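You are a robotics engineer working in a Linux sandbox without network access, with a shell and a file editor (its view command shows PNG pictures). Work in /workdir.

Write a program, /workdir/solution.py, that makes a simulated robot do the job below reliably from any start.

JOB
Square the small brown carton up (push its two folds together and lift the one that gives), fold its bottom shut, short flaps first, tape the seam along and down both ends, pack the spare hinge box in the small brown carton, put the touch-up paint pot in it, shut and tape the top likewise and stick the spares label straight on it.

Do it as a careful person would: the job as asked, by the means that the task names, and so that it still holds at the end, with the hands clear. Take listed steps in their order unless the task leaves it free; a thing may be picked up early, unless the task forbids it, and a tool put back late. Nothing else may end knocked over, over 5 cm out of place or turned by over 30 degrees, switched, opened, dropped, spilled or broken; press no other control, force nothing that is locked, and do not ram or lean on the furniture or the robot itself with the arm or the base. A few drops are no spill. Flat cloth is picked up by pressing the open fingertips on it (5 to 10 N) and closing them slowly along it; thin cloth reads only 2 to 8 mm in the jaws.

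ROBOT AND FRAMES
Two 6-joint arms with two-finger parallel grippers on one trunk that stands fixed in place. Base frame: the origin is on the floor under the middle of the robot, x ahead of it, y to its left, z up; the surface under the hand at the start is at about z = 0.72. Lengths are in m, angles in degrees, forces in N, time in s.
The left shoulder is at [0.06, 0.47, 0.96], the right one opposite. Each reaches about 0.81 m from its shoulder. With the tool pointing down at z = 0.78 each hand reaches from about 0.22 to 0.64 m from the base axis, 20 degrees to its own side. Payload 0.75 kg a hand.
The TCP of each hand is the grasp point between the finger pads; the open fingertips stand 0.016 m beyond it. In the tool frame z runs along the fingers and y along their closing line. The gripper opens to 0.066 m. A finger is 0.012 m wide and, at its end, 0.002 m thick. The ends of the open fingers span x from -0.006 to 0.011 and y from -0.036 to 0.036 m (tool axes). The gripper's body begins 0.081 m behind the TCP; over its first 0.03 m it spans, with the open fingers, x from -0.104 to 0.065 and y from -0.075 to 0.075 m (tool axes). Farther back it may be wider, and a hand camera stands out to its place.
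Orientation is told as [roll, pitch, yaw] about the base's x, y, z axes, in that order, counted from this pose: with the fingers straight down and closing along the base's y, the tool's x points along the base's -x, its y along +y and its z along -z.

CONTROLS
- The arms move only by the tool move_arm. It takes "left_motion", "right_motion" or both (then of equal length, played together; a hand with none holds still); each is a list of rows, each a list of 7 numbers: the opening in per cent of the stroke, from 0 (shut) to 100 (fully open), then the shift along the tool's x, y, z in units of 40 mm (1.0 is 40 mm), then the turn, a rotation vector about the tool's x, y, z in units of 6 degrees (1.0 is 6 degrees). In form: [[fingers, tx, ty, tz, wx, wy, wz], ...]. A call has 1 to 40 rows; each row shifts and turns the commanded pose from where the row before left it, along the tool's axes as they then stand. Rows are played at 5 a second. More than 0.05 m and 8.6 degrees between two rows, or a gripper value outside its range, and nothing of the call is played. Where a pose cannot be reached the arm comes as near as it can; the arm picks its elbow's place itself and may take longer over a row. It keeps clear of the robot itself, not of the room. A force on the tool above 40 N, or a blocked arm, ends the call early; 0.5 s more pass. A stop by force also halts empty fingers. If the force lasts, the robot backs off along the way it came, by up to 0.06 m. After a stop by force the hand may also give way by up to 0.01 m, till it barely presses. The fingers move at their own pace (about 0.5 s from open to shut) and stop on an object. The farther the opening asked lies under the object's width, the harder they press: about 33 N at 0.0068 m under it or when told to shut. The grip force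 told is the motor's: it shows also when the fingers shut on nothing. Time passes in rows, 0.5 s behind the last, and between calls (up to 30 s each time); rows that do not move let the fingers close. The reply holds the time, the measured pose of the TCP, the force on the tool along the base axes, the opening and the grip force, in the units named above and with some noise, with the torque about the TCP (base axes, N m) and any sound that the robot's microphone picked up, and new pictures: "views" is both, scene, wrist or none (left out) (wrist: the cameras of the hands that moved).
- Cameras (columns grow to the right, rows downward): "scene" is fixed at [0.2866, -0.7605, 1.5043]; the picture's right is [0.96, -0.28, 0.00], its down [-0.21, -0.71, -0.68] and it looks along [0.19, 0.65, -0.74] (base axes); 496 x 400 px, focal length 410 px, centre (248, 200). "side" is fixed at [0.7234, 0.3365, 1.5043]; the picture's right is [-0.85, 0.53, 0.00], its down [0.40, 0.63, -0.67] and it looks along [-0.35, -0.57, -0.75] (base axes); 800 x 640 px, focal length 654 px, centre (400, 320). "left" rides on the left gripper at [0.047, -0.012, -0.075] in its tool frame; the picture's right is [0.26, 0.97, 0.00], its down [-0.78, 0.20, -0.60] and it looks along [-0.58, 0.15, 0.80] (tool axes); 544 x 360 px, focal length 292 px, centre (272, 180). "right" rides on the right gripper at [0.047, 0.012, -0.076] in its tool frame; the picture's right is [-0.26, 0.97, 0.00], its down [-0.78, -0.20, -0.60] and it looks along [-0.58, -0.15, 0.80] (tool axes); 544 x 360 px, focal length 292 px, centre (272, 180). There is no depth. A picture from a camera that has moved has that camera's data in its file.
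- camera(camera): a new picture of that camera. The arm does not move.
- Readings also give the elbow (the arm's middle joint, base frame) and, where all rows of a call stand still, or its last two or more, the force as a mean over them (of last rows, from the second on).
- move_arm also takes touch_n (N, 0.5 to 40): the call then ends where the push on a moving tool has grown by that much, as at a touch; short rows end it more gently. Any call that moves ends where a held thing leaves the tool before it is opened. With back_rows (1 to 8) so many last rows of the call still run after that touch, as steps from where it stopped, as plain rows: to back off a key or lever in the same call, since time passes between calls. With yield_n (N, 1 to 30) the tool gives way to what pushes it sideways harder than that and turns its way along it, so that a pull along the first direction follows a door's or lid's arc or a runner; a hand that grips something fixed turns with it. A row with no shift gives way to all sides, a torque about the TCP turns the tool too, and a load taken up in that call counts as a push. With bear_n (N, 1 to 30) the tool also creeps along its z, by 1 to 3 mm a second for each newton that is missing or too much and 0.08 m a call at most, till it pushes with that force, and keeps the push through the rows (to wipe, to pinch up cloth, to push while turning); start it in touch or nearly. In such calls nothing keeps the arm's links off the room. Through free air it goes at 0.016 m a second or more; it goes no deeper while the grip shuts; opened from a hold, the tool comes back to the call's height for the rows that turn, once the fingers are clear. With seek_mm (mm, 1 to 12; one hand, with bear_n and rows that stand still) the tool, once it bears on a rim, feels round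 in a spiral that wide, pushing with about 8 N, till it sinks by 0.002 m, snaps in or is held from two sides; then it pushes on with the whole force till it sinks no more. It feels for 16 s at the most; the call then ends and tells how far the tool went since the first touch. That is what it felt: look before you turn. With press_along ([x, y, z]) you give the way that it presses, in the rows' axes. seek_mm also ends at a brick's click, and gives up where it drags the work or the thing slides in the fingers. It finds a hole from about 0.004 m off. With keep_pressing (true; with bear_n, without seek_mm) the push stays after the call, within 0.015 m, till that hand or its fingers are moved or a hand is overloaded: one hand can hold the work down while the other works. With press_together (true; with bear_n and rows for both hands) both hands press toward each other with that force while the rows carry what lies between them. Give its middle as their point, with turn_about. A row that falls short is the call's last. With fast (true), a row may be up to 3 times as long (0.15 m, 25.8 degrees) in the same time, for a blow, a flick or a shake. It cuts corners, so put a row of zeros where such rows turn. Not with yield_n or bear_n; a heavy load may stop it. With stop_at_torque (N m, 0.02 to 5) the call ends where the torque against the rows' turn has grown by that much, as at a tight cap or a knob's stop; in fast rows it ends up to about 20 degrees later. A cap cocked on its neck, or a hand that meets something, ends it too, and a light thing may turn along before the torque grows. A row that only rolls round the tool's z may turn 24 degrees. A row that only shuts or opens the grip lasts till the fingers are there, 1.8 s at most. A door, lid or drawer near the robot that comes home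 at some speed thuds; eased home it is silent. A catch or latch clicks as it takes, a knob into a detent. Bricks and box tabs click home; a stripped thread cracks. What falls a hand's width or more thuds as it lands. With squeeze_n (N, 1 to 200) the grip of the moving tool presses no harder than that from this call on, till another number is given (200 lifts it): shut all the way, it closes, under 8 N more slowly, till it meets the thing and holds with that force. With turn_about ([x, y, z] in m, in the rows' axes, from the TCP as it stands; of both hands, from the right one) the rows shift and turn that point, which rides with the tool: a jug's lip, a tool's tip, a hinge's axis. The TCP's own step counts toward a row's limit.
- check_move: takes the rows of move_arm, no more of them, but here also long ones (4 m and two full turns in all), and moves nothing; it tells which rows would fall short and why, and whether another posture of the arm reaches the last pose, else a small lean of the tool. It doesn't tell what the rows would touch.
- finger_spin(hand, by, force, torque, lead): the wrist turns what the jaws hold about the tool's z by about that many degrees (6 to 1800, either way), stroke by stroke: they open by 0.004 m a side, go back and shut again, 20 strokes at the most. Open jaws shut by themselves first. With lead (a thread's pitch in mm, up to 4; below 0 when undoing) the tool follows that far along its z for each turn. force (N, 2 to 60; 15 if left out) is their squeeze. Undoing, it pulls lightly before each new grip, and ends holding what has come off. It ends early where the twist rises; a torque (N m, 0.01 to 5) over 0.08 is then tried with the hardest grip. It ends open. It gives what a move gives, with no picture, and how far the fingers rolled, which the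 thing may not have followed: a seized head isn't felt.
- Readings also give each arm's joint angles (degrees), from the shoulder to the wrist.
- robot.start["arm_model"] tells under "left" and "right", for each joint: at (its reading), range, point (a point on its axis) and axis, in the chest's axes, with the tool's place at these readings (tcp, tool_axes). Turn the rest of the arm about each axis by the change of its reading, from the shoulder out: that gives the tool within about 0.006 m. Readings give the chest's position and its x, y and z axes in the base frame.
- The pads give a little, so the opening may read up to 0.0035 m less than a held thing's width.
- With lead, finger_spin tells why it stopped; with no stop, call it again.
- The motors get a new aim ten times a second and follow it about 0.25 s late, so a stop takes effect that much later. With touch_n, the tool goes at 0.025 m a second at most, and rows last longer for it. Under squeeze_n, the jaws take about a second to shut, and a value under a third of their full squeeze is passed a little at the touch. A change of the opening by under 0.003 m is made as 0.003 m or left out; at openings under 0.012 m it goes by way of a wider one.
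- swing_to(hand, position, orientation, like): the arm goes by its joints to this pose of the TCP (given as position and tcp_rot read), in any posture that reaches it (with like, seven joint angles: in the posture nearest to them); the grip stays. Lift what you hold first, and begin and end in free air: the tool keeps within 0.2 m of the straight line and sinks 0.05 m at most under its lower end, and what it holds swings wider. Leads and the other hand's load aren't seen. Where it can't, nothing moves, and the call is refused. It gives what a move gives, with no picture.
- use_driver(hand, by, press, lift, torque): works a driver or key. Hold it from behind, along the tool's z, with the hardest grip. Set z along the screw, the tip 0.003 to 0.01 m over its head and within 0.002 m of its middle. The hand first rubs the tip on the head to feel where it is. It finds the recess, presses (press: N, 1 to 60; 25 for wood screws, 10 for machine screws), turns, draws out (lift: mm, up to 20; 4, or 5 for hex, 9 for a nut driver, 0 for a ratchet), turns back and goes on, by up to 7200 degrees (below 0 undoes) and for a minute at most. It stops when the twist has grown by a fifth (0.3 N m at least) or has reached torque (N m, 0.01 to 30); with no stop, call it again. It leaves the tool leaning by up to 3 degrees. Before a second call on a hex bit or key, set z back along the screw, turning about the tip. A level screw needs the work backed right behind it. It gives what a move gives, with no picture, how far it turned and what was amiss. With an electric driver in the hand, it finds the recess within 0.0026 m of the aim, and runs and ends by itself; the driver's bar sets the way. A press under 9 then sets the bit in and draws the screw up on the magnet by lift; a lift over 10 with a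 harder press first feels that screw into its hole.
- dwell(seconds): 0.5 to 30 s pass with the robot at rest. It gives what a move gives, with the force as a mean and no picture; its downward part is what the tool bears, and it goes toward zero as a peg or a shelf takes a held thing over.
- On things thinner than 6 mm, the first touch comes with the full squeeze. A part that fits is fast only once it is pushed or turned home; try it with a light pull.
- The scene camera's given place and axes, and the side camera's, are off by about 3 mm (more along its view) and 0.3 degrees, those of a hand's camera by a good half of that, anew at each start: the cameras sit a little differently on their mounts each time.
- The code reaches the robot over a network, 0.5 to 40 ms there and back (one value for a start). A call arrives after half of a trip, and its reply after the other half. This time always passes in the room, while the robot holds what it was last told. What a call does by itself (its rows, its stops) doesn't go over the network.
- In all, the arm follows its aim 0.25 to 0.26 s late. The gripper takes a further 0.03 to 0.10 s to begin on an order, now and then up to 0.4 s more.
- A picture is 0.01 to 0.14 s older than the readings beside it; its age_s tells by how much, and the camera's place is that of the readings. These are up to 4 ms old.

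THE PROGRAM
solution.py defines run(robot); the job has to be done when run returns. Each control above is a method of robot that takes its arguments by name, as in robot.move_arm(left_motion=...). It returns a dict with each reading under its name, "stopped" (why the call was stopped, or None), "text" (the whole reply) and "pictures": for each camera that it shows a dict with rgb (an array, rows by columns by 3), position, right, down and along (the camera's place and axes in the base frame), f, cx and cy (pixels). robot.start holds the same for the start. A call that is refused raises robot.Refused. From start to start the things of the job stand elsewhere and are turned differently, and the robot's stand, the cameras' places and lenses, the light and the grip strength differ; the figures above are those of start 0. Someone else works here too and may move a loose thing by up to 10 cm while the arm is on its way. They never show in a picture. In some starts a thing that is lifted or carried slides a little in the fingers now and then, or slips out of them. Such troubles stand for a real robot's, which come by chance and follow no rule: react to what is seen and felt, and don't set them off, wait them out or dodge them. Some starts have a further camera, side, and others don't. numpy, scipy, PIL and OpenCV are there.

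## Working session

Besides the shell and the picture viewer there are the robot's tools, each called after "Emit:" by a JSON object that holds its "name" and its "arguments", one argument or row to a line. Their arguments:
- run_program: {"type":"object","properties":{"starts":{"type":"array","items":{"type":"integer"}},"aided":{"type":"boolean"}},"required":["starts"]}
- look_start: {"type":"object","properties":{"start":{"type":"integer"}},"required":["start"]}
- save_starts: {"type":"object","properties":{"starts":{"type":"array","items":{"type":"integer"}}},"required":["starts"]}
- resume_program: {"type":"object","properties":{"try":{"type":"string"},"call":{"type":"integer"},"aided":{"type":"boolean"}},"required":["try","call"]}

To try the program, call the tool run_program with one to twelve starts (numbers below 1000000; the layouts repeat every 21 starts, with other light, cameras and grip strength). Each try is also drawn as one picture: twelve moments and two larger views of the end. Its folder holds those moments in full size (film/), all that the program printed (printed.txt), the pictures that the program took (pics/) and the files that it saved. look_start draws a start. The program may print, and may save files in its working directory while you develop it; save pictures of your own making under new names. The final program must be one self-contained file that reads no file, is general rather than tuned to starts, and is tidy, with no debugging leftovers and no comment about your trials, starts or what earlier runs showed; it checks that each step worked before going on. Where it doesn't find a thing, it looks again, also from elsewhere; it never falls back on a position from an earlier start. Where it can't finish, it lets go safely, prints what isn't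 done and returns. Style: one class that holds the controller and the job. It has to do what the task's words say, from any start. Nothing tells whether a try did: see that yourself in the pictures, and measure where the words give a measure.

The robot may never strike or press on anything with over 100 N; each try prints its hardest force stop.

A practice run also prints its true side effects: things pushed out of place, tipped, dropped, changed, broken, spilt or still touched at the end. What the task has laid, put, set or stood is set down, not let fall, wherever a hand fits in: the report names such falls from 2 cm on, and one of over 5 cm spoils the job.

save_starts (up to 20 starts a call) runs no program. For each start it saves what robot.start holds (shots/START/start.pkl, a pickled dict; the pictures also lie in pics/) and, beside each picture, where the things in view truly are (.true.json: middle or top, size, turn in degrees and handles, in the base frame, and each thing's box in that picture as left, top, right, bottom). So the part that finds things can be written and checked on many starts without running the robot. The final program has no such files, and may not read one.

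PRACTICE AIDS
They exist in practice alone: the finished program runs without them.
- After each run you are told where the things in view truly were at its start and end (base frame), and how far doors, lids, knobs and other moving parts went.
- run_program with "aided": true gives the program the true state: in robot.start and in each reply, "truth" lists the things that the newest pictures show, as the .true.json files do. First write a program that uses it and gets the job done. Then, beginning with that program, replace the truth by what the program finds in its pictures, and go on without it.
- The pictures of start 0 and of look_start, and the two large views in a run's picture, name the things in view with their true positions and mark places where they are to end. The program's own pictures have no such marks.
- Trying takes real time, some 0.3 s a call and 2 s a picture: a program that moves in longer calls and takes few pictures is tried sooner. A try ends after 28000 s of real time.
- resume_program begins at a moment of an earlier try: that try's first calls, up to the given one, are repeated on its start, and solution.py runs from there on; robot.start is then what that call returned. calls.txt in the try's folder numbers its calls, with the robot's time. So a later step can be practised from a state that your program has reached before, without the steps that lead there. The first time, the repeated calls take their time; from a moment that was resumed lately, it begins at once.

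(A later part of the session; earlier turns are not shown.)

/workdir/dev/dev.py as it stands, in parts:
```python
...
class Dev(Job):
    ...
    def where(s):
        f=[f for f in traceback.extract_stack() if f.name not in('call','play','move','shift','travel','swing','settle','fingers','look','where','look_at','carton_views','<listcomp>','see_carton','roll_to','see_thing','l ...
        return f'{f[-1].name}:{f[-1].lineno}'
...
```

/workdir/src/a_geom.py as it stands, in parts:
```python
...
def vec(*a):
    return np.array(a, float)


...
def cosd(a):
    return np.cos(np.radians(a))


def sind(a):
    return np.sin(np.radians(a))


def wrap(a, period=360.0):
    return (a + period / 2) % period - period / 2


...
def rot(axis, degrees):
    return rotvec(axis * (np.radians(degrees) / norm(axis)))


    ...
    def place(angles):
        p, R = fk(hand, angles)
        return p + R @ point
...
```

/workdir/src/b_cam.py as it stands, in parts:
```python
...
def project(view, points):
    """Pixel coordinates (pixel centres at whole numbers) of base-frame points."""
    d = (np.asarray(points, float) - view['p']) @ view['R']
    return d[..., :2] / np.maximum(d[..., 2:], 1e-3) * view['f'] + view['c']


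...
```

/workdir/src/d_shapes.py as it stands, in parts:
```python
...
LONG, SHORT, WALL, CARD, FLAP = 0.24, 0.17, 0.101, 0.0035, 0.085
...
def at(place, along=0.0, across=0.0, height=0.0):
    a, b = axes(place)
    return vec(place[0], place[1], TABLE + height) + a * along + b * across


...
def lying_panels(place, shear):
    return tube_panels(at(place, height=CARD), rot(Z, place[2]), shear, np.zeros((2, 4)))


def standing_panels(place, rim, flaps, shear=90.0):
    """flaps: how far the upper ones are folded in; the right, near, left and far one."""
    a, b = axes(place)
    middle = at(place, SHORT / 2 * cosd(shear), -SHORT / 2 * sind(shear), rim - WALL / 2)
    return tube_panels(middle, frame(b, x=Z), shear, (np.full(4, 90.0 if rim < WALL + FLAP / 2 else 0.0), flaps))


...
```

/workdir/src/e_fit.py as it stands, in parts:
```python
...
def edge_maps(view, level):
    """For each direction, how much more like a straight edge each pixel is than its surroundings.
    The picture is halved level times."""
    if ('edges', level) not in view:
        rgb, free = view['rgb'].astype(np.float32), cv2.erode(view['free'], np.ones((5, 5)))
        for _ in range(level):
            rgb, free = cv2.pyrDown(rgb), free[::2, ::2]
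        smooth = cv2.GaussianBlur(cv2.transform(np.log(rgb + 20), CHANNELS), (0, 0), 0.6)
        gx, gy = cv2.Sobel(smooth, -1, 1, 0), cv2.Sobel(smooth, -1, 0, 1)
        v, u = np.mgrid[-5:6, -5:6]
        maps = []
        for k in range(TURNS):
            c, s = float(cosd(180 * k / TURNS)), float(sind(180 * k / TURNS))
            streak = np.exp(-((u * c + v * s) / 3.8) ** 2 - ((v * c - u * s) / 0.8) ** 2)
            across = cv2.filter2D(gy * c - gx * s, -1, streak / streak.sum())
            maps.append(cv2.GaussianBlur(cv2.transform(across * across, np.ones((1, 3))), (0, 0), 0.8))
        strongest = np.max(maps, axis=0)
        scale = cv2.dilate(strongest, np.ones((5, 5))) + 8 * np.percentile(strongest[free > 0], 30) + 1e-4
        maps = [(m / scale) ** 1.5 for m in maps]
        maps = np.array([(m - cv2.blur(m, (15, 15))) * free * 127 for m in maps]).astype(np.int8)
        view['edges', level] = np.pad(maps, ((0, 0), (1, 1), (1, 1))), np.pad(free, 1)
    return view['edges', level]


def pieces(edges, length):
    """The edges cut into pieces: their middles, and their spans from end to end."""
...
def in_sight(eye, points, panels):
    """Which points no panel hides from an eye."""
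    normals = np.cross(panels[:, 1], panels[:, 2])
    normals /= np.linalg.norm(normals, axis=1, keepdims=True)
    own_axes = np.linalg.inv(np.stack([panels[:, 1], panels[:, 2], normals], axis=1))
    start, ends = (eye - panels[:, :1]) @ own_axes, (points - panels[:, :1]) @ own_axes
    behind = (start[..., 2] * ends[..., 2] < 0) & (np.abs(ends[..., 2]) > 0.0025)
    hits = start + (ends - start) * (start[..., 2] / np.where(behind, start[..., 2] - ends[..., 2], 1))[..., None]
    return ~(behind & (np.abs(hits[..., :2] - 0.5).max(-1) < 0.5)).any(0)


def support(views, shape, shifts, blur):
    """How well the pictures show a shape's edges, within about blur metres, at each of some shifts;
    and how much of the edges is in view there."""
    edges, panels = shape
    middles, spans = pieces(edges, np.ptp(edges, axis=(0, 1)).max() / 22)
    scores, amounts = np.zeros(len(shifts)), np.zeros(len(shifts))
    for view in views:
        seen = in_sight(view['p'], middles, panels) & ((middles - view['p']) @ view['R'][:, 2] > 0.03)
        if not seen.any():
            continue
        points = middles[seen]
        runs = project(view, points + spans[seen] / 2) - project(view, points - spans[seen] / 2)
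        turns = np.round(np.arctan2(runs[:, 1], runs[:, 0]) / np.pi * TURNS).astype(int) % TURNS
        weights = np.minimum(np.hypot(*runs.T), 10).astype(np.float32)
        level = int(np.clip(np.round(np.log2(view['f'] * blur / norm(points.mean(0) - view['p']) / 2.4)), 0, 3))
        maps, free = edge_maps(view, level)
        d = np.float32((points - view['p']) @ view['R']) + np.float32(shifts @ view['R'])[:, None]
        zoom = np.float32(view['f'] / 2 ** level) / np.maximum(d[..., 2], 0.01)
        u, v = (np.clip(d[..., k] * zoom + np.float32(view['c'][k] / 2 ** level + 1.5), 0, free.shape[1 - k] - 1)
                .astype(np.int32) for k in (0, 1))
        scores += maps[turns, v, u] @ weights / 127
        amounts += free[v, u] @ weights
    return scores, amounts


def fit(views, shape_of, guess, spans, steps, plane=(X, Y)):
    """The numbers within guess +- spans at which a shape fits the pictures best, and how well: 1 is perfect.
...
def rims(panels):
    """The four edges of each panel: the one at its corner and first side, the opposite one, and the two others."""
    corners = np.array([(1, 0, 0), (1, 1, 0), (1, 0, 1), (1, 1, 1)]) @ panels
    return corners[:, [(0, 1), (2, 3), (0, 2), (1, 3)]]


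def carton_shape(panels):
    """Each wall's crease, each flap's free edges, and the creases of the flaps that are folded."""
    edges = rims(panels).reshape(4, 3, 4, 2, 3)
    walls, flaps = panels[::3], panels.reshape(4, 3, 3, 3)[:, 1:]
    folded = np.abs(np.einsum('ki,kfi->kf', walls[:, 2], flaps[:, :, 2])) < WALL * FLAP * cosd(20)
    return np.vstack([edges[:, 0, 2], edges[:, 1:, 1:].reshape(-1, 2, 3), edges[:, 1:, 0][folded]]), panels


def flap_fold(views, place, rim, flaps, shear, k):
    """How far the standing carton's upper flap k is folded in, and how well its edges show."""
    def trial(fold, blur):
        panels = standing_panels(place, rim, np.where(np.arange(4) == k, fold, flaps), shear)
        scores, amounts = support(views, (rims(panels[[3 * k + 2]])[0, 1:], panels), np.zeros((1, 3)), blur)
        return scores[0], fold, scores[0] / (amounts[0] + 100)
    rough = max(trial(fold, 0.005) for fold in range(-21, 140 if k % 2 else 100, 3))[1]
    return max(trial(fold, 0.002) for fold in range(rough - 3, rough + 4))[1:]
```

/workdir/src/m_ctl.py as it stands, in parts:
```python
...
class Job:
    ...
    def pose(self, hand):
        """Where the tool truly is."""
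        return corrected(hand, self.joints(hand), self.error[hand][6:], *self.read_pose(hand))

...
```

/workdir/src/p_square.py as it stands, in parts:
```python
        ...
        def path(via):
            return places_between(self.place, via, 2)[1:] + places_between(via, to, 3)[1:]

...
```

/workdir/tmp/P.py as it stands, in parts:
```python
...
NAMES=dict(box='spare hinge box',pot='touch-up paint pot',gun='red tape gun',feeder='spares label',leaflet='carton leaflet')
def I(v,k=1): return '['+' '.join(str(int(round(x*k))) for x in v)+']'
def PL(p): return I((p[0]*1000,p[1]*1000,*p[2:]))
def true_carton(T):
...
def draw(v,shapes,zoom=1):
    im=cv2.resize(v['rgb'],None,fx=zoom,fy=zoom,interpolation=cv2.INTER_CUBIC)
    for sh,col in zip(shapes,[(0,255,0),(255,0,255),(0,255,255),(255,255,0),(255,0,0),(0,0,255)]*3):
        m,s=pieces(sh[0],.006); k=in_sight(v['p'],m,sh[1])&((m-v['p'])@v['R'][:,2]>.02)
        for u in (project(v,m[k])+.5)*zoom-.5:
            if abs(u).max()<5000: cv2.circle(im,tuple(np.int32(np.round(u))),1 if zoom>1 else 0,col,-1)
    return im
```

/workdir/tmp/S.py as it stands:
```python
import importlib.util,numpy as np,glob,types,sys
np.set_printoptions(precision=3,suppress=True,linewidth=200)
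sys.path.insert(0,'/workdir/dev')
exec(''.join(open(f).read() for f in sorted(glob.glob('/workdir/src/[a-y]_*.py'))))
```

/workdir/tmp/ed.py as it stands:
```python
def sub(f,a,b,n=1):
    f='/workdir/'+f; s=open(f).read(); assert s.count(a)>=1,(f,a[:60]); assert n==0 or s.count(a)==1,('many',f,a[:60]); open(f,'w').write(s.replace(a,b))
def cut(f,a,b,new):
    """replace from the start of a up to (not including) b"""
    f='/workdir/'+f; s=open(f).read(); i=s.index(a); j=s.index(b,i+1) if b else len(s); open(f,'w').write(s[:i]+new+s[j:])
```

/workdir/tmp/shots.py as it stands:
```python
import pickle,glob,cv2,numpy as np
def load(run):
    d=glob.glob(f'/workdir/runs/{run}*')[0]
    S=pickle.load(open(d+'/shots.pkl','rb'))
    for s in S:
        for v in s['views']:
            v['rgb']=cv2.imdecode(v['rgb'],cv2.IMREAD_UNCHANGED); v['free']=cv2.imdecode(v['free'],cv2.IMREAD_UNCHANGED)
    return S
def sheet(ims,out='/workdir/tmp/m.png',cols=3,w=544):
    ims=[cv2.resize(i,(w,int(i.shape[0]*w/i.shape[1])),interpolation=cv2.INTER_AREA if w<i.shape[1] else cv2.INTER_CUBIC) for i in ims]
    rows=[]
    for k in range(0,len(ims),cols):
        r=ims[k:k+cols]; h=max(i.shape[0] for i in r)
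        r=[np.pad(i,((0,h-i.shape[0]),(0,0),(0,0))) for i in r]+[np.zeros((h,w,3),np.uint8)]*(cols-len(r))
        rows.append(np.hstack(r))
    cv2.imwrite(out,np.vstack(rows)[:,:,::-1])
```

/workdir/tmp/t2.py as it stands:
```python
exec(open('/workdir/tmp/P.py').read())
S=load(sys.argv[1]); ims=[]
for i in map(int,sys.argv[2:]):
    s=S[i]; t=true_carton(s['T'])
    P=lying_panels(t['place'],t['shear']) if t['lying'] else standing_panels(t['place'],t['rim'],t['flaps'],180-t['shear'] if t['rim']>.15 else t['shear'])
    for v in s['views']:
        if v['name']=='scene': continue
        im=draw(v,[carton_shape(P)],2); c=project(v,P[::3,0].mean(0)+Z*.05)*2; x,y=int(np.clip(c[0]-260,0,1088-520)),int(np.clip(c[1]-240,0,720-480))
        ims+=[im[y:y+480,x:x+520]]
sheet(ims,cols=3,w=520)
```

```bash
cd /workdir && sed -i 's/> 0.0025)/> 0.0015)/; s/maps = \[(m \/ scale) \*\* 1.5 for m in maps\]/maps = [m \/ scale for m in maps]/; s/(0, 0), 0.8))/(0, 0), 1.2))/' src/e_fit.py && cat > tmp/t4.py <<'E'
exec(open('/workdir/tmp/P.py').read())
D=[s for run in ('072_start10','072_start0') for s in load(run) if s['kind']=='carton']
D=[s for s in D if not s['state']['lying'] and 80<s['state']['flaps'][1] and s['state']['flaps'][0]<45]
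ims=[]
for s in D[1:4]:
    st,t,V=s['state'],true_carton(s['T']),s['views']
    x,q=fit(V,lambda x:carton_shape(standing_panels(x[:3],st['rim'],st['flaps'],x[3])),(*st['place'],90),(.036,.036,6,0),(.006,.006,3,4))
    k=3; print(t['flaps'],I(range(0,140,6)))
    for v in V:
      for e in (slice(1,2),slice(2,4)):
        r=[]
        for fold in range(0,140,6):
            panels=standing_panels(x[:3],st['rim'],np.where(np.arange(4)==k,fold,st['flaps']),x[3])
            sc,am=support([v],(rims(panels[[3*k+2]])[0,e],panels),np.zeros((1,3)),.005); r.append(sc[0])
        print(v['name'],I(r))
E
python3 tmp/t4.py
```

```text
[ -3.  112.6   1.4 112.6] [0 6 12 18 24 30 36 42 48 54 60 66 72 78 84 90 96 102 108 114 120 126 132 138]
left [-1 0 4 -3 -2 5 -12 5 21 -9 -1 -1 2 -1 2 -1 -7 -10 3 26 31 31 30 24]
left [8 4 4 -1 2 2 2 2 1 1 1 1 2 4 -2 0 5 9 3 -2 -4 -3 -2 -2]
right [0 0 0 -6 -1 0 -1 0 -3 -4 4 13 11 -4 -4 -4 -3 3 15 5 -6 -2 2 -1]
right [7 2 1 1 1 0 0 0 0 0 0 1 2 2 6 -2 -1 3 2 1 -1 4 5 6]
scene [-4 0 5 -1 -1 -5 16 -6 2 -1 0 1 -1 1 0 -3 -3 0 8 12 13 12 11 5]
scene [13 8 4 3 0 -1 -1 0 -3 2 -4 -1 4 4 7 5 2 1 1 1 3 6 8 3]
[  0.3 102.9   1.5  99. ] [0 6 12 18 24 30 36 42 48 54 60 66 72 78 84 90 96 102 108 114 120 126 132 138]
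left [-1 -1 0 1 -1 0 -4 14 -10 0 0 -1 0 1 -4 -14 7 46 6 -11 -14 -14 -12 -4]
left [12 16 6 3 2 2 2 2 2 2 1 1 1 4 9 2 -3 -1 -2 -2 0 1 2 1]
right [0 0 0 0 -1 1 0 -1 -3 -8 -8 -9 4 21 23 22 22 9 -5 -7 -4 0 0 1]
right [8 2 1 1 1 0 0 1 -1 0 -1 0 -1 6 7 7 8 1 -2 -3 -2 1 9 2]
scene [1 -1 0 0 -1 -2 5 0 -1 -1 0 1 0 0 -4 -4 9 14 6 0 -1 -1 3 7]
scene [0 0 -1 0 0 0 1 0 0 5 5 -2 -5 -1 1 2 1 1 1 0 -2 -2 -1 1]
[ -1.3 107.4  -1.4 107.3] [0 6 12 18 24 30 36 42 48 54 60 66 72 78 84 90 96 102 108 114 120 126 132 138]
left [0 0 -1 -5 8 -2 -2 -8 -13 0 -2 1 1 -1 0 -4 -10 3 31 20 7 4 7 19]
left [-4 12 9 3 2 2 2 2 3 2 1 1 2 5 -2 2 7 0 -5 -4 -2 0 0 0]
right [0 0 0 0 -4 0 -1 0 0 -1 -4 -4 -5 -1 8 13 12 8 -1 -5 -4 0 0 0]
right [1 2 2 0 0 0 0 0 -1 0 3 2 2 3 -2 0 7 3 -2 4 7 6 -1 -4]
scene [2 -2 -1 0 0 -1 3 1 -1 -1 -1 -1 -1 -1 -1 -1 0 4 1 -1 1 0 0 0]
scene [-1 11 4 2 2 2 3 2 2 1 1 0 2 4 0 -2 0 0 -2 0 5 4 -2 -2]
```

```bash
cd /workdir && cat >> src/e_fit.py <<'E'


def cuboid(middle, size):
    corner, sides = np.array(middle) - np.array(size) / 2, np.diag(size)
    panels = np.array([(corner + far * sides[k], sides[k - 1], sides[k - 2]) for k in range(3) for far in (0, 1)])
    return rims(panels)[:, :2].reshape(-1, 2, 3), panels


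def drum(x, y, radius, *heights):
    """An upright cylinder with a circle at each of the heights."""
    ring = np.array([(x + radius * cosd(k * 15), y + radius * sind(k * 15), 0) for k in range(25)])
    low, high = Z * min(heights), Z * max(heights)
    edges = [(a + Z * height, b + Z * height) for a, b in zip(ring, ring[1:]) for height in heights]
    panels = [(ring[k] + low, ring[k + 2] - ring[k], high - low) for k in range(0, 24, 2)]
    panels += [(ring[k] + high, ring[k + 2] - ring[k], ring[k + 14] - ring[k]) for k in range(0, 12, 2)]
    return np.array(edges), np.array(panels)


def joined(*shapes):
    return tuple(np.vstack(parts) for parts in zip(*shapes))


def posed(shape, pose):
    panels = shape[1] @ pose[1].T
    panels[:, 0] += pose[0]
    return shape[0] @ pose[1].T + pose[0], panels


def sheet_of(corner, side, other_side):
    panels = np.array([(corner, side, other_side)])
    return rims(panels)[0], panels


# The things in the axes of their places, from the table up.
SHAPES = {
    'box': cuboid((0, 0, 0.021), (0.085, 0.052, 0.042)),
    'pot': joined(drum(0, 0, 0.0255, 0.044, 0.056), drum(0, 0, 0.024, 0, 0.044)),
    'gun': joined(drum(0.036, 0.009, 0.054, 0.004, 0.054), drum(0.036, 0.009, 0.038, 0.054),
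                  cuboid((-0.0915, -0.018, 0.029), (0.123, 0.02, 0.04)), drum(0.141, -0.05, 0.012, 0.056)),
    'feeder': joined(sheet_of((-0.038, -0.057, 0.075), X * 0.076, Y * 0.114), cuboid((0, 0.0264, 0.037), (0.12, 0.118, 0.074))),
}


def shape_at(name, place):
    return posed(SHAPES[name], (at(place), rot(Z, place[2])))
E
cat > tmp/t5.py <<'E'
exec(open('/workdir/tmp/P.py').read())
S=load('073_start7'); ims=[]
def crop(v,name,place,half,z=3):
    im=draw(v,[shape_at(name,place)],z); c=project(v,at(place,height=.03))*z; H,W=im.shape[:2]
    h=min(half*z,H//2); x,y=int(np.clip(c[0]-h,0,W-2*h)),int(np.clip(c[1]-h,0,H-2*h)); return im[y:y+2*h,x:x+2*h]
for name,halves in (('box',(60,60,180)),('pot',(45,45,180)),('gun',(160,160,180)),('feeder',(100,100,180))):
    g=[s for s in S if s['kind']==name]; t=g[0]['T'][NAMES[name]]; place=vec(*t['centre'][:2],t['yaw'])
    V=[v for s in g[:2] for v in s['views'] if v['name']!='scene']
    ims+=[crop(v,name,place,h) for v,h in zip(V,halves)]
sheet(ims,cols=4,w=480)
print(S[0]['T'][NAMES['leaflet']]); print(S[0]['T']['label feeder'],S[0]['T'][NAMES['pot']]); print([k for k in S[0]['T'] if k[0]!='C'])
E
python3 tmp/t5.py
```

```text
<string>:494: RuntimeWarning: invalid value encountered in divide
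Traceback (most recent call last):
  File "/workdir/tmp/t5.py", line 9, in <module>
    ims+=[crop(v,name,place,h) for v,h in zip(V,halves)]
          ~~~~^^^^^^^^^^^^^^^^
  File "/workdir/tmp/t5.py", line 4, in crop
    im=draw(v,[shape_at(name,place)],z); c=project(v,at(place,height=.03))*z; H,W=im.shape[:2]
  File "<string>", line 20, in draw
  File "<string>", line 495, in in_sight
numpy.linalg.LinAlgError: Singular matrix
```

View /workdir/tmp/m.png

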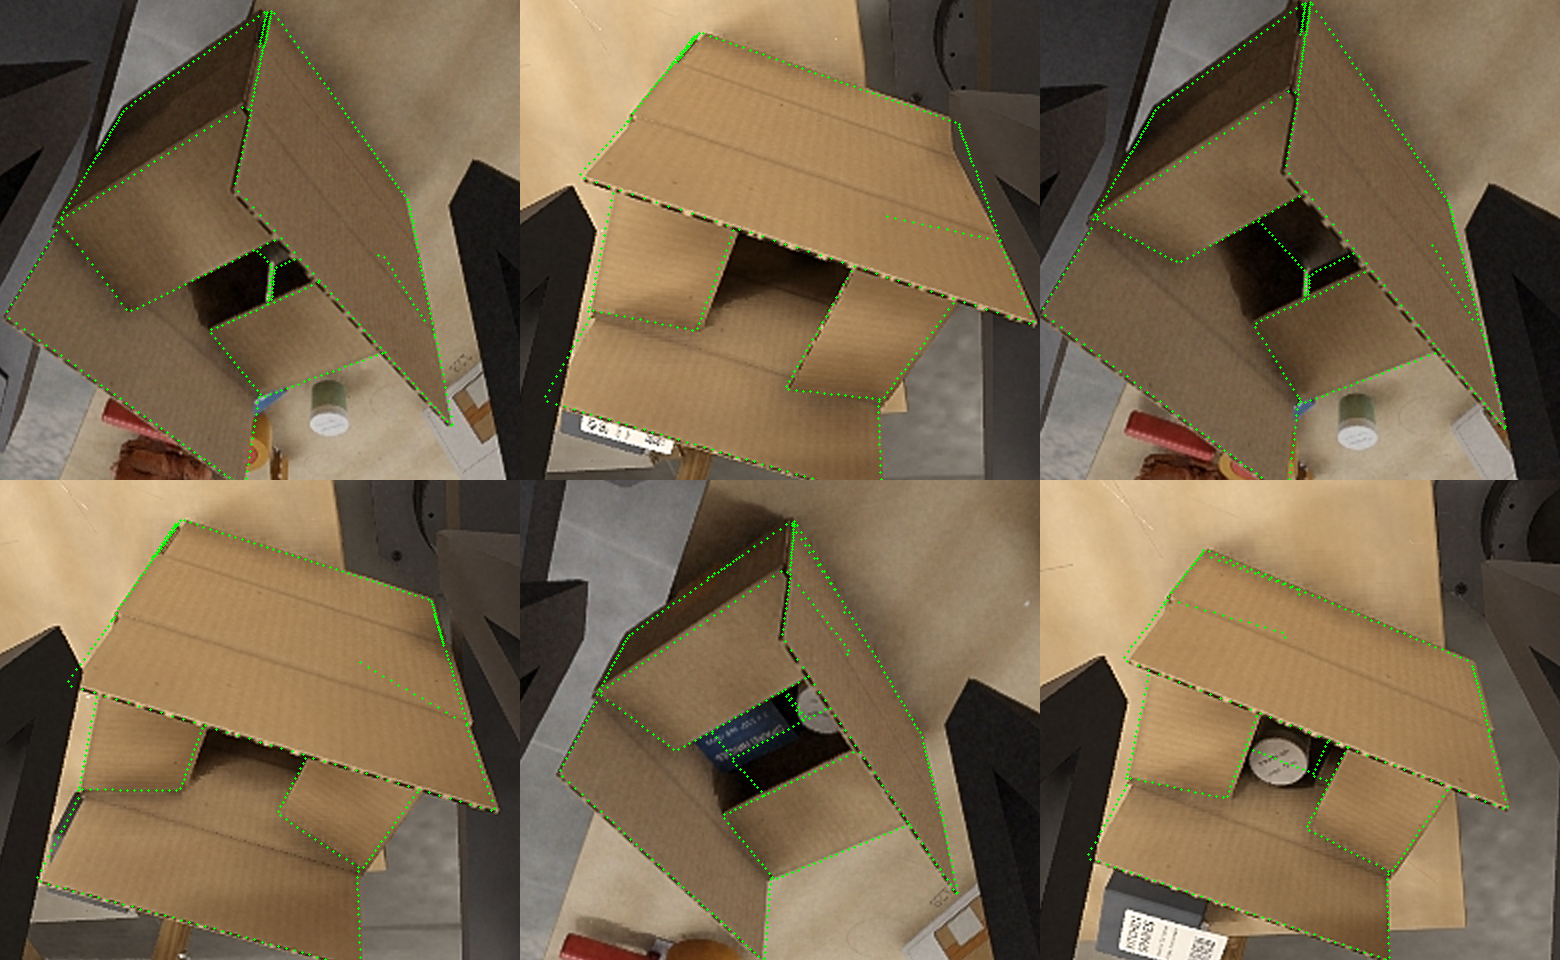

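```bash
cd /workdir && sed -i 's/low, high = Z \* min(heights), Z \* max(heights)/low, high = Z * (min(heights) - 0.001), Z * max(heights)/' src/e_fit.py && python3 tmp/t5.py
```

```text
{'name': 'carton leaflet', 'centre': [0.728, -0.243, 0.853], 'size': [0.42, 0.193, 0.265], 'yaw': -94.0, 'tilt': 0, 'foot_top_z': [0.72, 0.985]}
{'name': 'label feeder', 'centre': [0.547, 0.105, 0.757], 'size': [0.12, 0.118, 0.075], 'yaw': -86.0, 'tilt': 0, 'foot_top_z': [0.72, 0.795]} {'name': 'touch-up paint pot', 'centre': [0.536, -0.436, 0.748], 'size': [0.051, 0.051, 0.056], 'yaw': -85.0, 'tilt': 0, 'foot_top_z': [0.72, 0.776]}
['spare hinge box', 'touch-up paint pot', 'spares label', 'label feeder', 'red tape gun', 'carton leaflet', 'vice handle', 'vice jaw', 'orange t-shirt']
```

View /workdir/tmp/m.png

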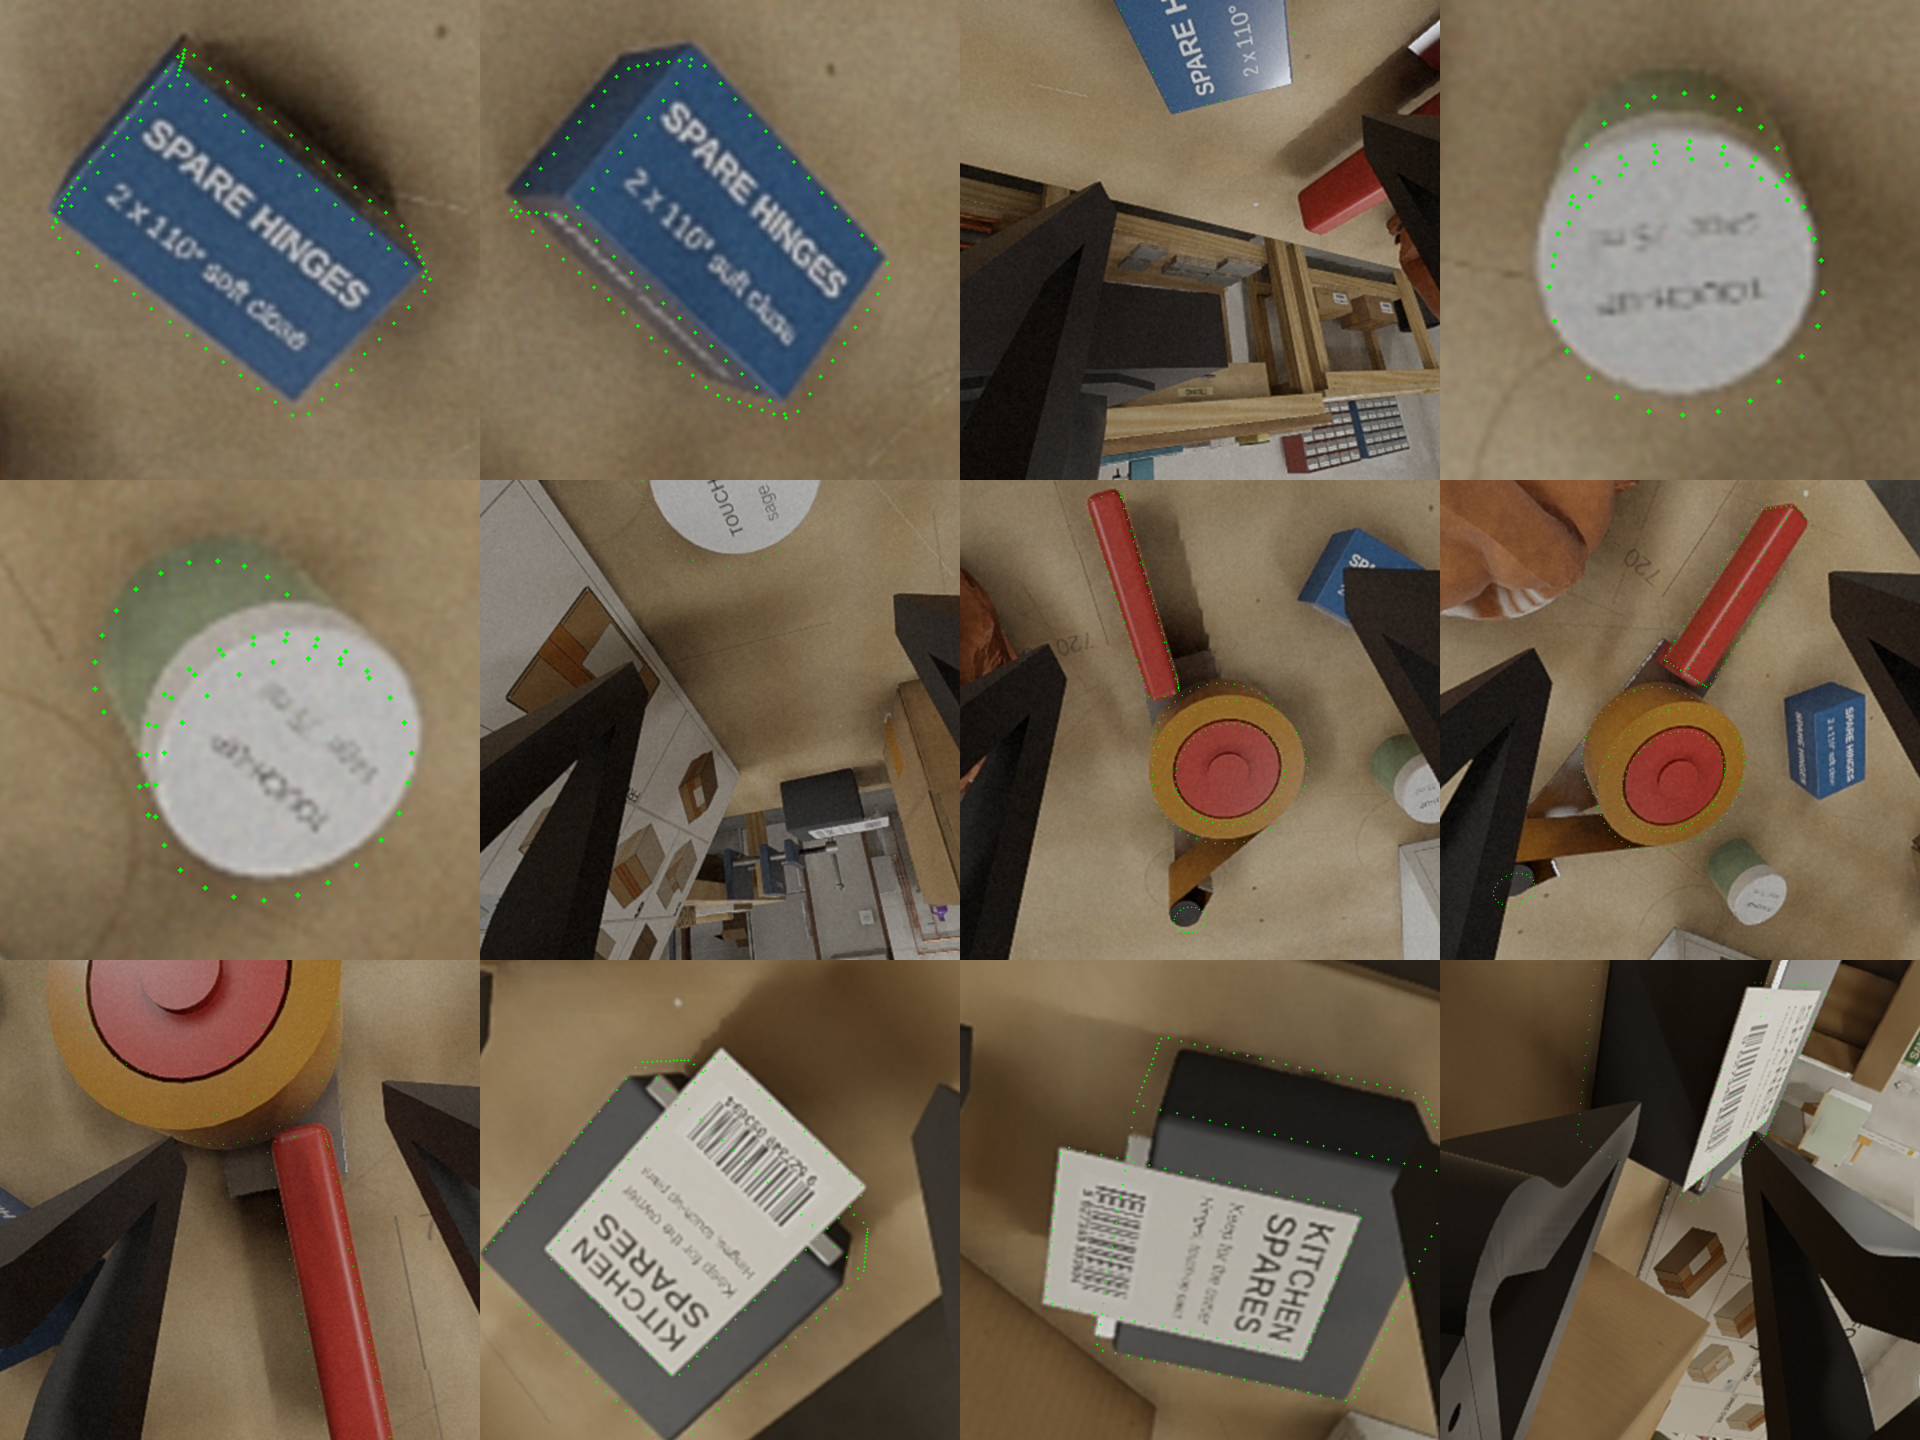

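```bash
cd /workdir && python3 - <<'E'
import sys; sys.path.insert(0,'/workdir/tmp')
from ed import *
f='src/e_fit.py'
sub(f,"pieces(edges, np.ptp(edges, axis=(0, 1)).max() / 22)","pieces(edges, max(np.ptp(edges, axis=(0, 1)).max() / 22, 1.5 * blur))")
sub(f,"cuboid((0, 0.0264, 0.037), (0.12, 0.118, 0.074))),","cuboid((0, 0.028, 0.036), (0.11, 0.11, 0.072))),\n    'leaflet': sheet_of((-0.21, -0.0965, 0.002), X * 0.42, vec(0, 0.134, 0.263)),")
sub(f,"drum(0, 0, 0.0255, 0.044, 0.056), drum(0, 0, 0.024, 0, 0.044)","drum(0, 0, 0.0255, 0.046, 0.056), drum(0, 0, 0.0245, 0)")
E
cat > tmp/t6.py <<'E'
exec(open('/workdir/tmp/P.py').read())
for run in sys.argv[1:]:
    s=load(run)[0]; V=s['views']; print(run)
    for name,h,span,step in (('carton',0,45,4),('box',0,90,15),('pot',0,0,1),('gun',0,180,8),('feeder',0,180,12),('leaflet',-90,48,4)):
        t0=time.time()
        if name=='carton': sh=lambda x:carton_shape(lying_panels(x,2)); t=true_carton(s['T'])['place']
        else: sh=lambda x:shape_at(name,x); t=s['T'][NAMES[name]]; t=vec(*t['centre'][:2],t['yaw'])
        x,q=fit(V,sh,(.52 if name!='leaflet' else .75,-.26,h),(.24,.54,span),(.012,.012,step))
        e=x-t; e[2]=wrap(e[2],dict(box=180,pot=1).get(name,360))
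        print('  ',name,PL(t),'err',PL(e),round(q,2),round(time.time()-t0,1),flush=True)
E
python3 tmp/t6.py 073_start0 073_start5 > tmp/a.txt & python3 tmp/t6.py 073_start7 073_start11; wait; cat tmp/a.txt
```

```text
073_start7
   carton [362 -89 14] err [-2 -2 0] 0.28 5.4
   box [392 -448 49] err [-6 -1 -1] 0.35 0.7
   pot [536 -436 -85] err [-5 -2 0] 0.3 0.2
   gun [440 -590 1] err [-4 0 1] 0.29 8.3
   feeder [521 103 -86] err [1 -2 0] 0.26 3.0
   leaflet [728 -243 -94] err [-2 -2 0] 0.28 2.8
073_start11
   carton [448 -113 7] err [4 1 0] 0.31 5.2
   box [400 -456 -5] err [6 2 1] 0.39 0.7
   pot [512 -449 -113] err [6 3 0] 0.35 0.2
   gun [471 -620 -4] err [9 5 0] 0.3 8.2
   feeder [528 122 -101] err [1 6 2] 0.22 2.9
   leaflet [710 -291 -81] err [6 5 0] 0.25 2.8
073_start0
   carton [407 -115 -6] err [4 1 0] 0.19 5.5
   box [418 -448 14] err [3 1 1] 0.32 0.7
   pot [558 -436 -112] err [4 -1 0] 0.3 0.2
   gun [461 -593 -10] err [5 0 0] 0.32 8.2
   feeder [467 99 -81] err [5 1 2] 0.21 2.9
   leaflet [760 -253 -83] err [6 2 0] 0.28 2.8
073_start5
   carton [460 -55 0] err [2 1 0] 0.28 5.3
   box [439 -411 108] err [3 2 0] 0.44 0.7
   pot [590 -410 -90] err [2 2 0] 0.31 0.2
   gun [471 -537 0] err [3 4 -1] 0.33 8.5
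   feeder [544 160 -90] err [3 1 0] 0.27 3.0
   leaflet [770 -190 -90] err [4 2 0] 0.32 2.8
```

```bash
cd /workdir && cat > tmp/t7.py <<'E'
exec(open('/workdir/tmp/P.py').read())
up=lambda sh,z:posed(sh,(Z*z,np.eye(3)))
for run in sys.argv[1:]:
    S=load(run); s=S[0]; V=s['views']; out=run
    for name in ('carton','box','gun','feeder','leaflet'):
        if name=='carton': sh=lambda x:up(carton_shape(lying_panels(x,2)),x[3]); t=true_carton(s['T'])['place']
        else: sh=lambda x:up(shape_at(name,x),x[3]); t=s['T'][NAMES[name]]; t=vec(*t['centre'][:2],t['yaw'])
        x,q=fit(V,sh,(*t,0),(.012,.012,0,.004),(.004,.004,2,.004))
        out+=f' {name} {I((x[0]-t[0],x[1]-t[1],x[3]),1000)}'
    print(out); out=''
    for s in S:
        if s['kind']=='carton' and not s['state']['lying'] and s['state']['flaps'][1]==0:
            t=true_carton(s['T']); x,q=fit(s['views'],lambda x:up(carton_shape(standing_panels(x[:3],t['rim'],t['flaps'],x[4])),x[3]),(*t['place'],0,90),(.012,.012,0,.004,0),(.004,.004,2,.004,3))
            out+=I((x[0]-t['place'][0],x[1]-t['place'][1],x[3]),1000)
    print('    ',out,flush=True)
E
python3 tmp/t7.py 073_start0 073_start5 072_start10 > tmp/a.txt & python3 tmp/t7.py 073_start7 073_start11 072_start0; wait; cat tmp/a.txt
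```

```text
073_start7 carton [-1 -2 1] box [-5 0 -2] gun [-3 0 -4] feeder [1 -2 -1] leaflet [0 -2 -2]
     [-2 2 0][-4 -1 0][-3 0 0][-3 0 0][-2 -1 0]
073_start11 carton [3 3 1] box [6 2 0] gun [9 5 -1] feeder [3 5 -3] leaflet [8 6 -2]
     [2 3 1][2 3 1][3 2 1][2 2 0][3 3 1]
072_start0 carton [3 1 6] box [3 2 2] gun [5 2 1] feeder [5 1 3] leaflet [5 2 3]
     [2 2 3][2 1 3]
073_start0 carton [2 0 4] box [2 1 2] gun [4 1 1] feeder [4 1 4] leaflet [4 2 4]
     [2 2 2][2 1 3][1 0 3][2 0 3][1 0 3]
073_start5 carton [2 -1 2] box [3 2 -1] gun [4 4 -1] feeder [4 1 -2] leaflet [6 2 -2]
     
072_start10 carton [-3 -1 2] box [-2 1 -1] gun [0 1 -3] feeder [-2 -2 0] leaflet [0 2 0]
     [-2 1 2][-4 0 2][-3 1 2][-3 0 2][-3 0 2]
```

```bash
cd /workdir && cat > tmp/t8.py <<'E'
exec(open('/workdir/tmp/P.py').read())
for run in sys.argv[1:]:
  S=load(run); out={}
  for i,s in enumerate(S[1:],1):
    st,V,kind=s['state'],s['views'],s['kind']; t0=time.time()
    if kind=='carton':
        t=true_carton(s['T'])
        if st['lying']:
            x,q=fit(V,lambda x:carton_shape(lying_panels(x[:3],x[3])),(*st['place'],52),(.132,.132,16,50),(.012,.012,4,5)); e=x-(*t['place'],t['shear']); kind='lying'
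        else:
            x,q=fit(V,lambda x:carton_shape(standing_panels(x[:3],st['rim'],st['flaps'],x[3])),(*st['place'],90),(.132,.132,24,0),(.012,.012,4,6)); e=x-(*t['place'],90)
    elif kind in SHAPES:
        t=s['T'][NAMES[kind]]; t=vec(*t['centre'][:2],t['yaw']); span,step=dict(box=(90,15),pot=(0,1),gun=(48,8),feeder=(48,12))[kind]
        x,q=fit(V,lambda x:shape_at(kind,x),t+(.004,.005,3),(.132,.132,span),(.012,.012,step)); e=x-t; e[2]=wrap(e[2],dict(box=180,pot=1).get(kind,360))
    else: continue
    bad=abs(e[:2]).max()>.011 or abs(e[2])>3 or (kind=='lying' and abs(e[3])>3)
    out.setdefault(kind,[]).append(f'{q*100:.0f}'+(f'!{i}'+PL(e) if bad else ''))
    for v in V:
        for k in [k for k in v if k[0]=='edges']: del v[k]
  print(run,*[k+': '+' '.join(v) for k,v in out.items()],sep='\n   ',flush=True)
E
python3 tmp/t8.py 073_start0 073_start5 072_start10 > tmp/a.txt & python3 tmp/t8.py 073_start7 073_start11 072_start0; wait; cat tmp/a.txt
```

```text
073_start7
   lying: 26 28 23
   carton: 24 22 20 22 21 12!13[-14 -21 -1 -1] 17 18 19 19 21 21 21 21 16!35[-14 -21 -1 -4] 14!40[-14 -20 -1 -4] 18
   gun: 31 22 33 30
   box: 32 12!18[-11 -140 -54]
   pot: 31 40
   feeder: 24 18
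073_start11
   lying: 32 31 29 29
   carton: 25 28 19 22 32 21 15!16[4 26 0 4] 23 24 24 21 17 23 26 15!36[-11 -16 1 -3] 15!41[-11 -16 0 -4] 14
   gun: 37 22 36 25
   box: 40 8!19[73 -118 67]
   pot: 37 42
   feeder: 26 20
072_start0
   lying: 28 31 19 24
   carton: 24 24 18 20 21 10!14[-7 -14 1 0] 13!16[2 -17 0 3] 24
   gun: 32 23
   box: 41
073_start0
   lying: 27 30 21 24
   carton: 25 23 19 19 21 10!14[-9 -14 0 0] 14!16[1 -18 0 2] 22 23 22 17 17 19 20 10!36[-9 -16 0 -2] 15!41[-14 -14 0 -3] 12
   gun: 33 23 33 21
   box: 39 11!19[97 -62 -38]
   pot: 31 5!24[107 58 0]
   feeder: 18 7!39[12 -4 0]
073_start5
   lying: 30 29 30 29 11!5[-14 -236 1 0]
072_start10
   lying: 29 31 28
   carton: 22 18 15!6[-8 -6 -5 6] 20 23 28 25 17 19 21 23 23 20 22 25 26 9!37[-15 -19 0 -4] 14!42[-14 -18 0 -4] 17
   gun: 34 18 38 27
   box: 39 11!20[-17 -126 -8]
   pot: 35 32
   feeder: 20 8!40[-22 -121 18]
```

```bash
cd /workdir && python3 - <<'E'
import sys; sys.path.insert(0,'/workdir/tmp')
from ed import *
f='src/e_fit.py'
cut(f,"def carton_shape","def flap_fold",'''def carton_shape(panels):
    """The walls' creases, the flaps' free edges but for a shut seam, and the creases of the flaps that are folded."""
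    edges = rims(panels).reshape(4, 3, 4, 2, 3)
    walls, flaps = panels[::3], panels.reshape(4, 3, 3, 3)[:, 1:]
    folded = np.abs(np.einsum('ki,kfi->kf', walls[:, 2], flaps[:, :, 2])) < WALL * FLAP * cosd(20)
    seam = folded[0] & folded[2] & np.array([True, False, True, False])[:, None]
    return np.vstack([edges[:, 0, 2], edges[:, 1:, 2:].reshape(-1, 2, 3), edges[:, 1:, 1][~seam], edges[:, 1:, 0][folded]]), panels


''')
E
python3 tmp/t2.py 073_start0 14 36 41
```

```text
(no output)
```

View /workdir/tmp/m.png

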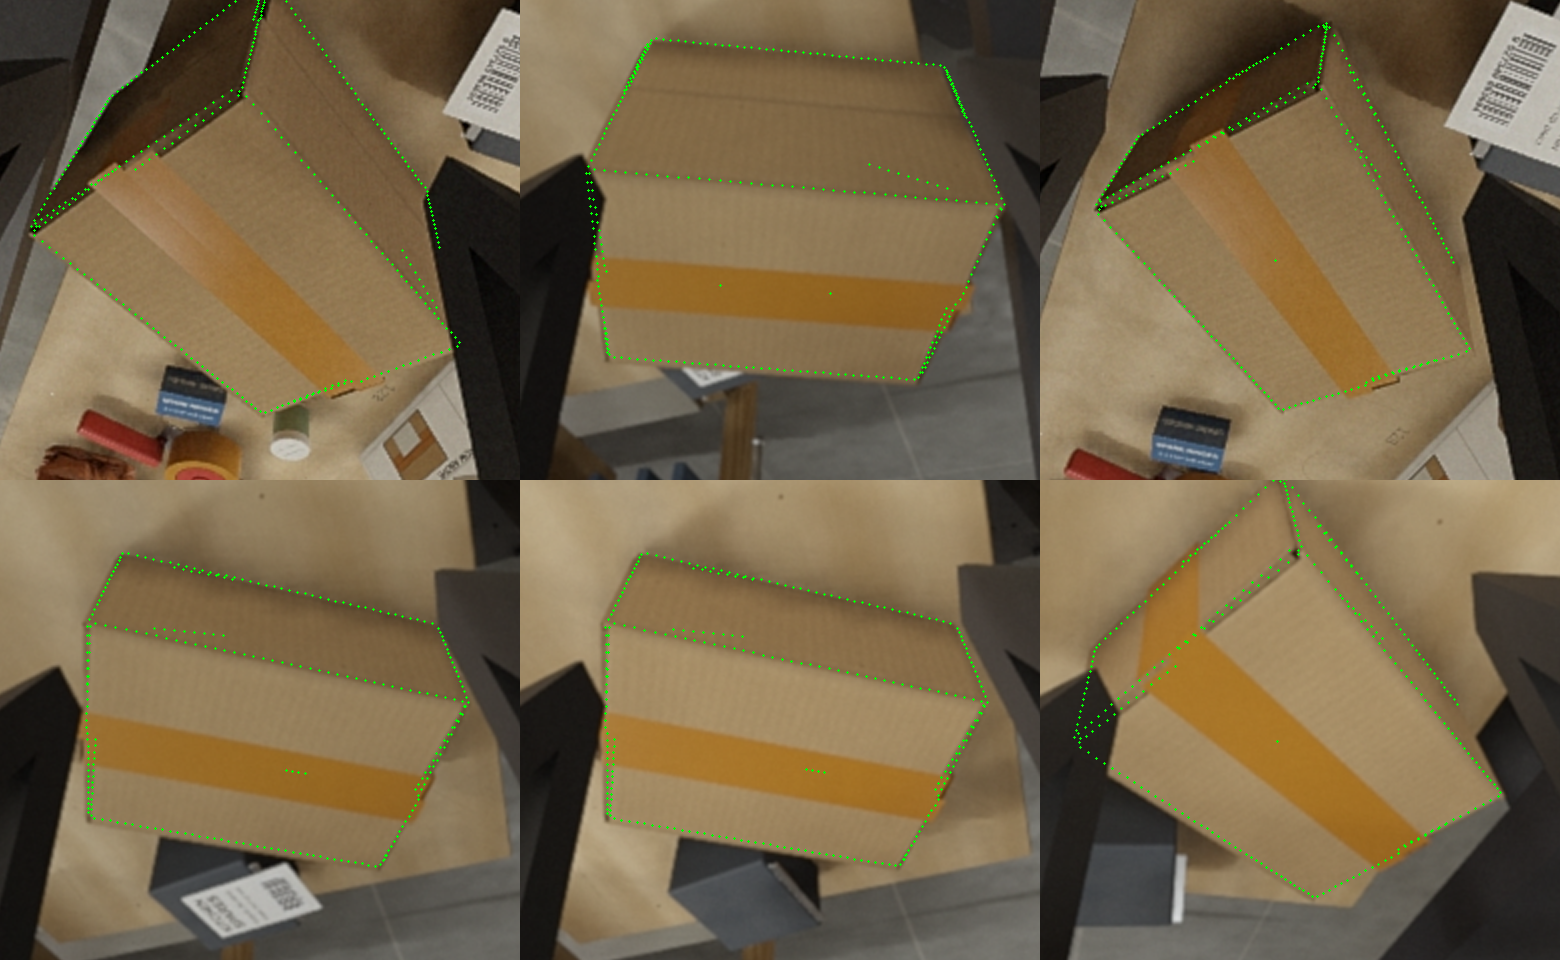

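```bash
cd /workdir && cat > tmp/t9.py <<'E'
exec(open('/workdir/tmp/P.py').read())
up=lambda sh,z:posed(sh,(Z*z,np.eye(3)))
D=[]
for run in ('073_start0','073_start7','073_start11','072_start10'):
    g=[s for s in load(run) if s['kind']=='gun']
    for k in (0,2):
        t=g[k]['T'][NAMES['gun']]; D.append([[v for s in g[k:k+2] for v in s['views'] if v['name']!='scene'],vec(*t['centre'][:2],t['yaw'],0)])
d=dict(R=.054,z0=.004,hub=.038,hz=.054,u0=-.153,u1=-.03,v=-.018,w=.02,h0=.009,h1=.049,ru=.141,rv=-.05,rr=.012,rz=.056,cap=.016,cz=.058)
def gun(d): return joined(drum(.036,.009,d['R'],d['z0'],.054),drum(.036,.009,d['hub'],d['hz']),drum(.036,.009,d['cap'],d['cz']),cuboid(((d['u0']+d['u1'])/2,d['v'],(d['h0']+d['h1'])/2),(d['u1']-d['u0'],d['w'],d['h1']-d['h0'])),drum(d['ru'],d['rv'],d['rr'],d['rz']))
sh=lambda G,x:posed(G,(at(x,height=x[3]),rot(Z,x[2])))
for it in range(3):
    G=gun(d)
    for e in D: e[1],q=fit(e[0],lambda x:sh(G,x),e[1],(.012,.012,0,.003) if it==0 else (0,0,0,0),(.003,.003,1.5,.003))
    for k in d:
        def sc(val):
            G=gun({**d,k:val}); return sum(support(V,sh(G,x),np.zeros((1,3)),.001)[0][0] for V,x in D)
        vals=d[k]+np.arange(-6,7)*.0005; s=[sc(v) for v in vals]; d[k]=round(vals[np.argmax(ndimage.gaussian_filter1d(s,.7))],4)
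    print({k:float(round(v*1000,1)) for k,v in d.items()},I([x[3] for V,x in D],1000),round(q,2),flush=True)
E
python3 tmp/t9.py
```

```text
{'R': 54.0, 'z0': 6.0, 'hub': 37.5, 'hz': 54.0, 'u0': -150.0, 'u1': -28.5, 'v': -18.0, 'w': 20.0, 'h0': 12.0, 'h1': 47.0, 'ru': 140.0, 'rv': -51.5, 'rr': 12.0, 'rz': 56.0, 'cap': 14.0, 'cz': 57.5} [1 2 -4 -3 -2 -2 -2 -1] 0.38
{'R': 54.0, 'z0': 6.5, 'hub': 37.5, 'hz': 54.0, 'u0': -150.0, 'u1': -28.0, 'v': -18.0, 'w': 20.0, 'h0': 15.0, 'h1': 45.5, 'ru': 140.0, 'rv': -51.0, 'rr': 12.0, 'rz': 56.0, 'cap': 14.0, 'cz': 58.0} [2 2 -3 -2 -1 -2 -2 -2] 0.45
{'R': 54.0, 'z0': 7.5, 'hub': 37.5, 'hz': 54.0, 'u0': -150.5, 'u1': -25.5, 'v': -18.0, 'w': 20.5, 'h0': 18.0, 'h1': 44.5, 'ru': 140.0, 'rv': -50.5, 'rr': 12.0, 'rz': 55.5, 'cap': 14.0, 'cz': 58.0} [2 2 -2 -2 -1 -2 -1 -2] 0.47
```

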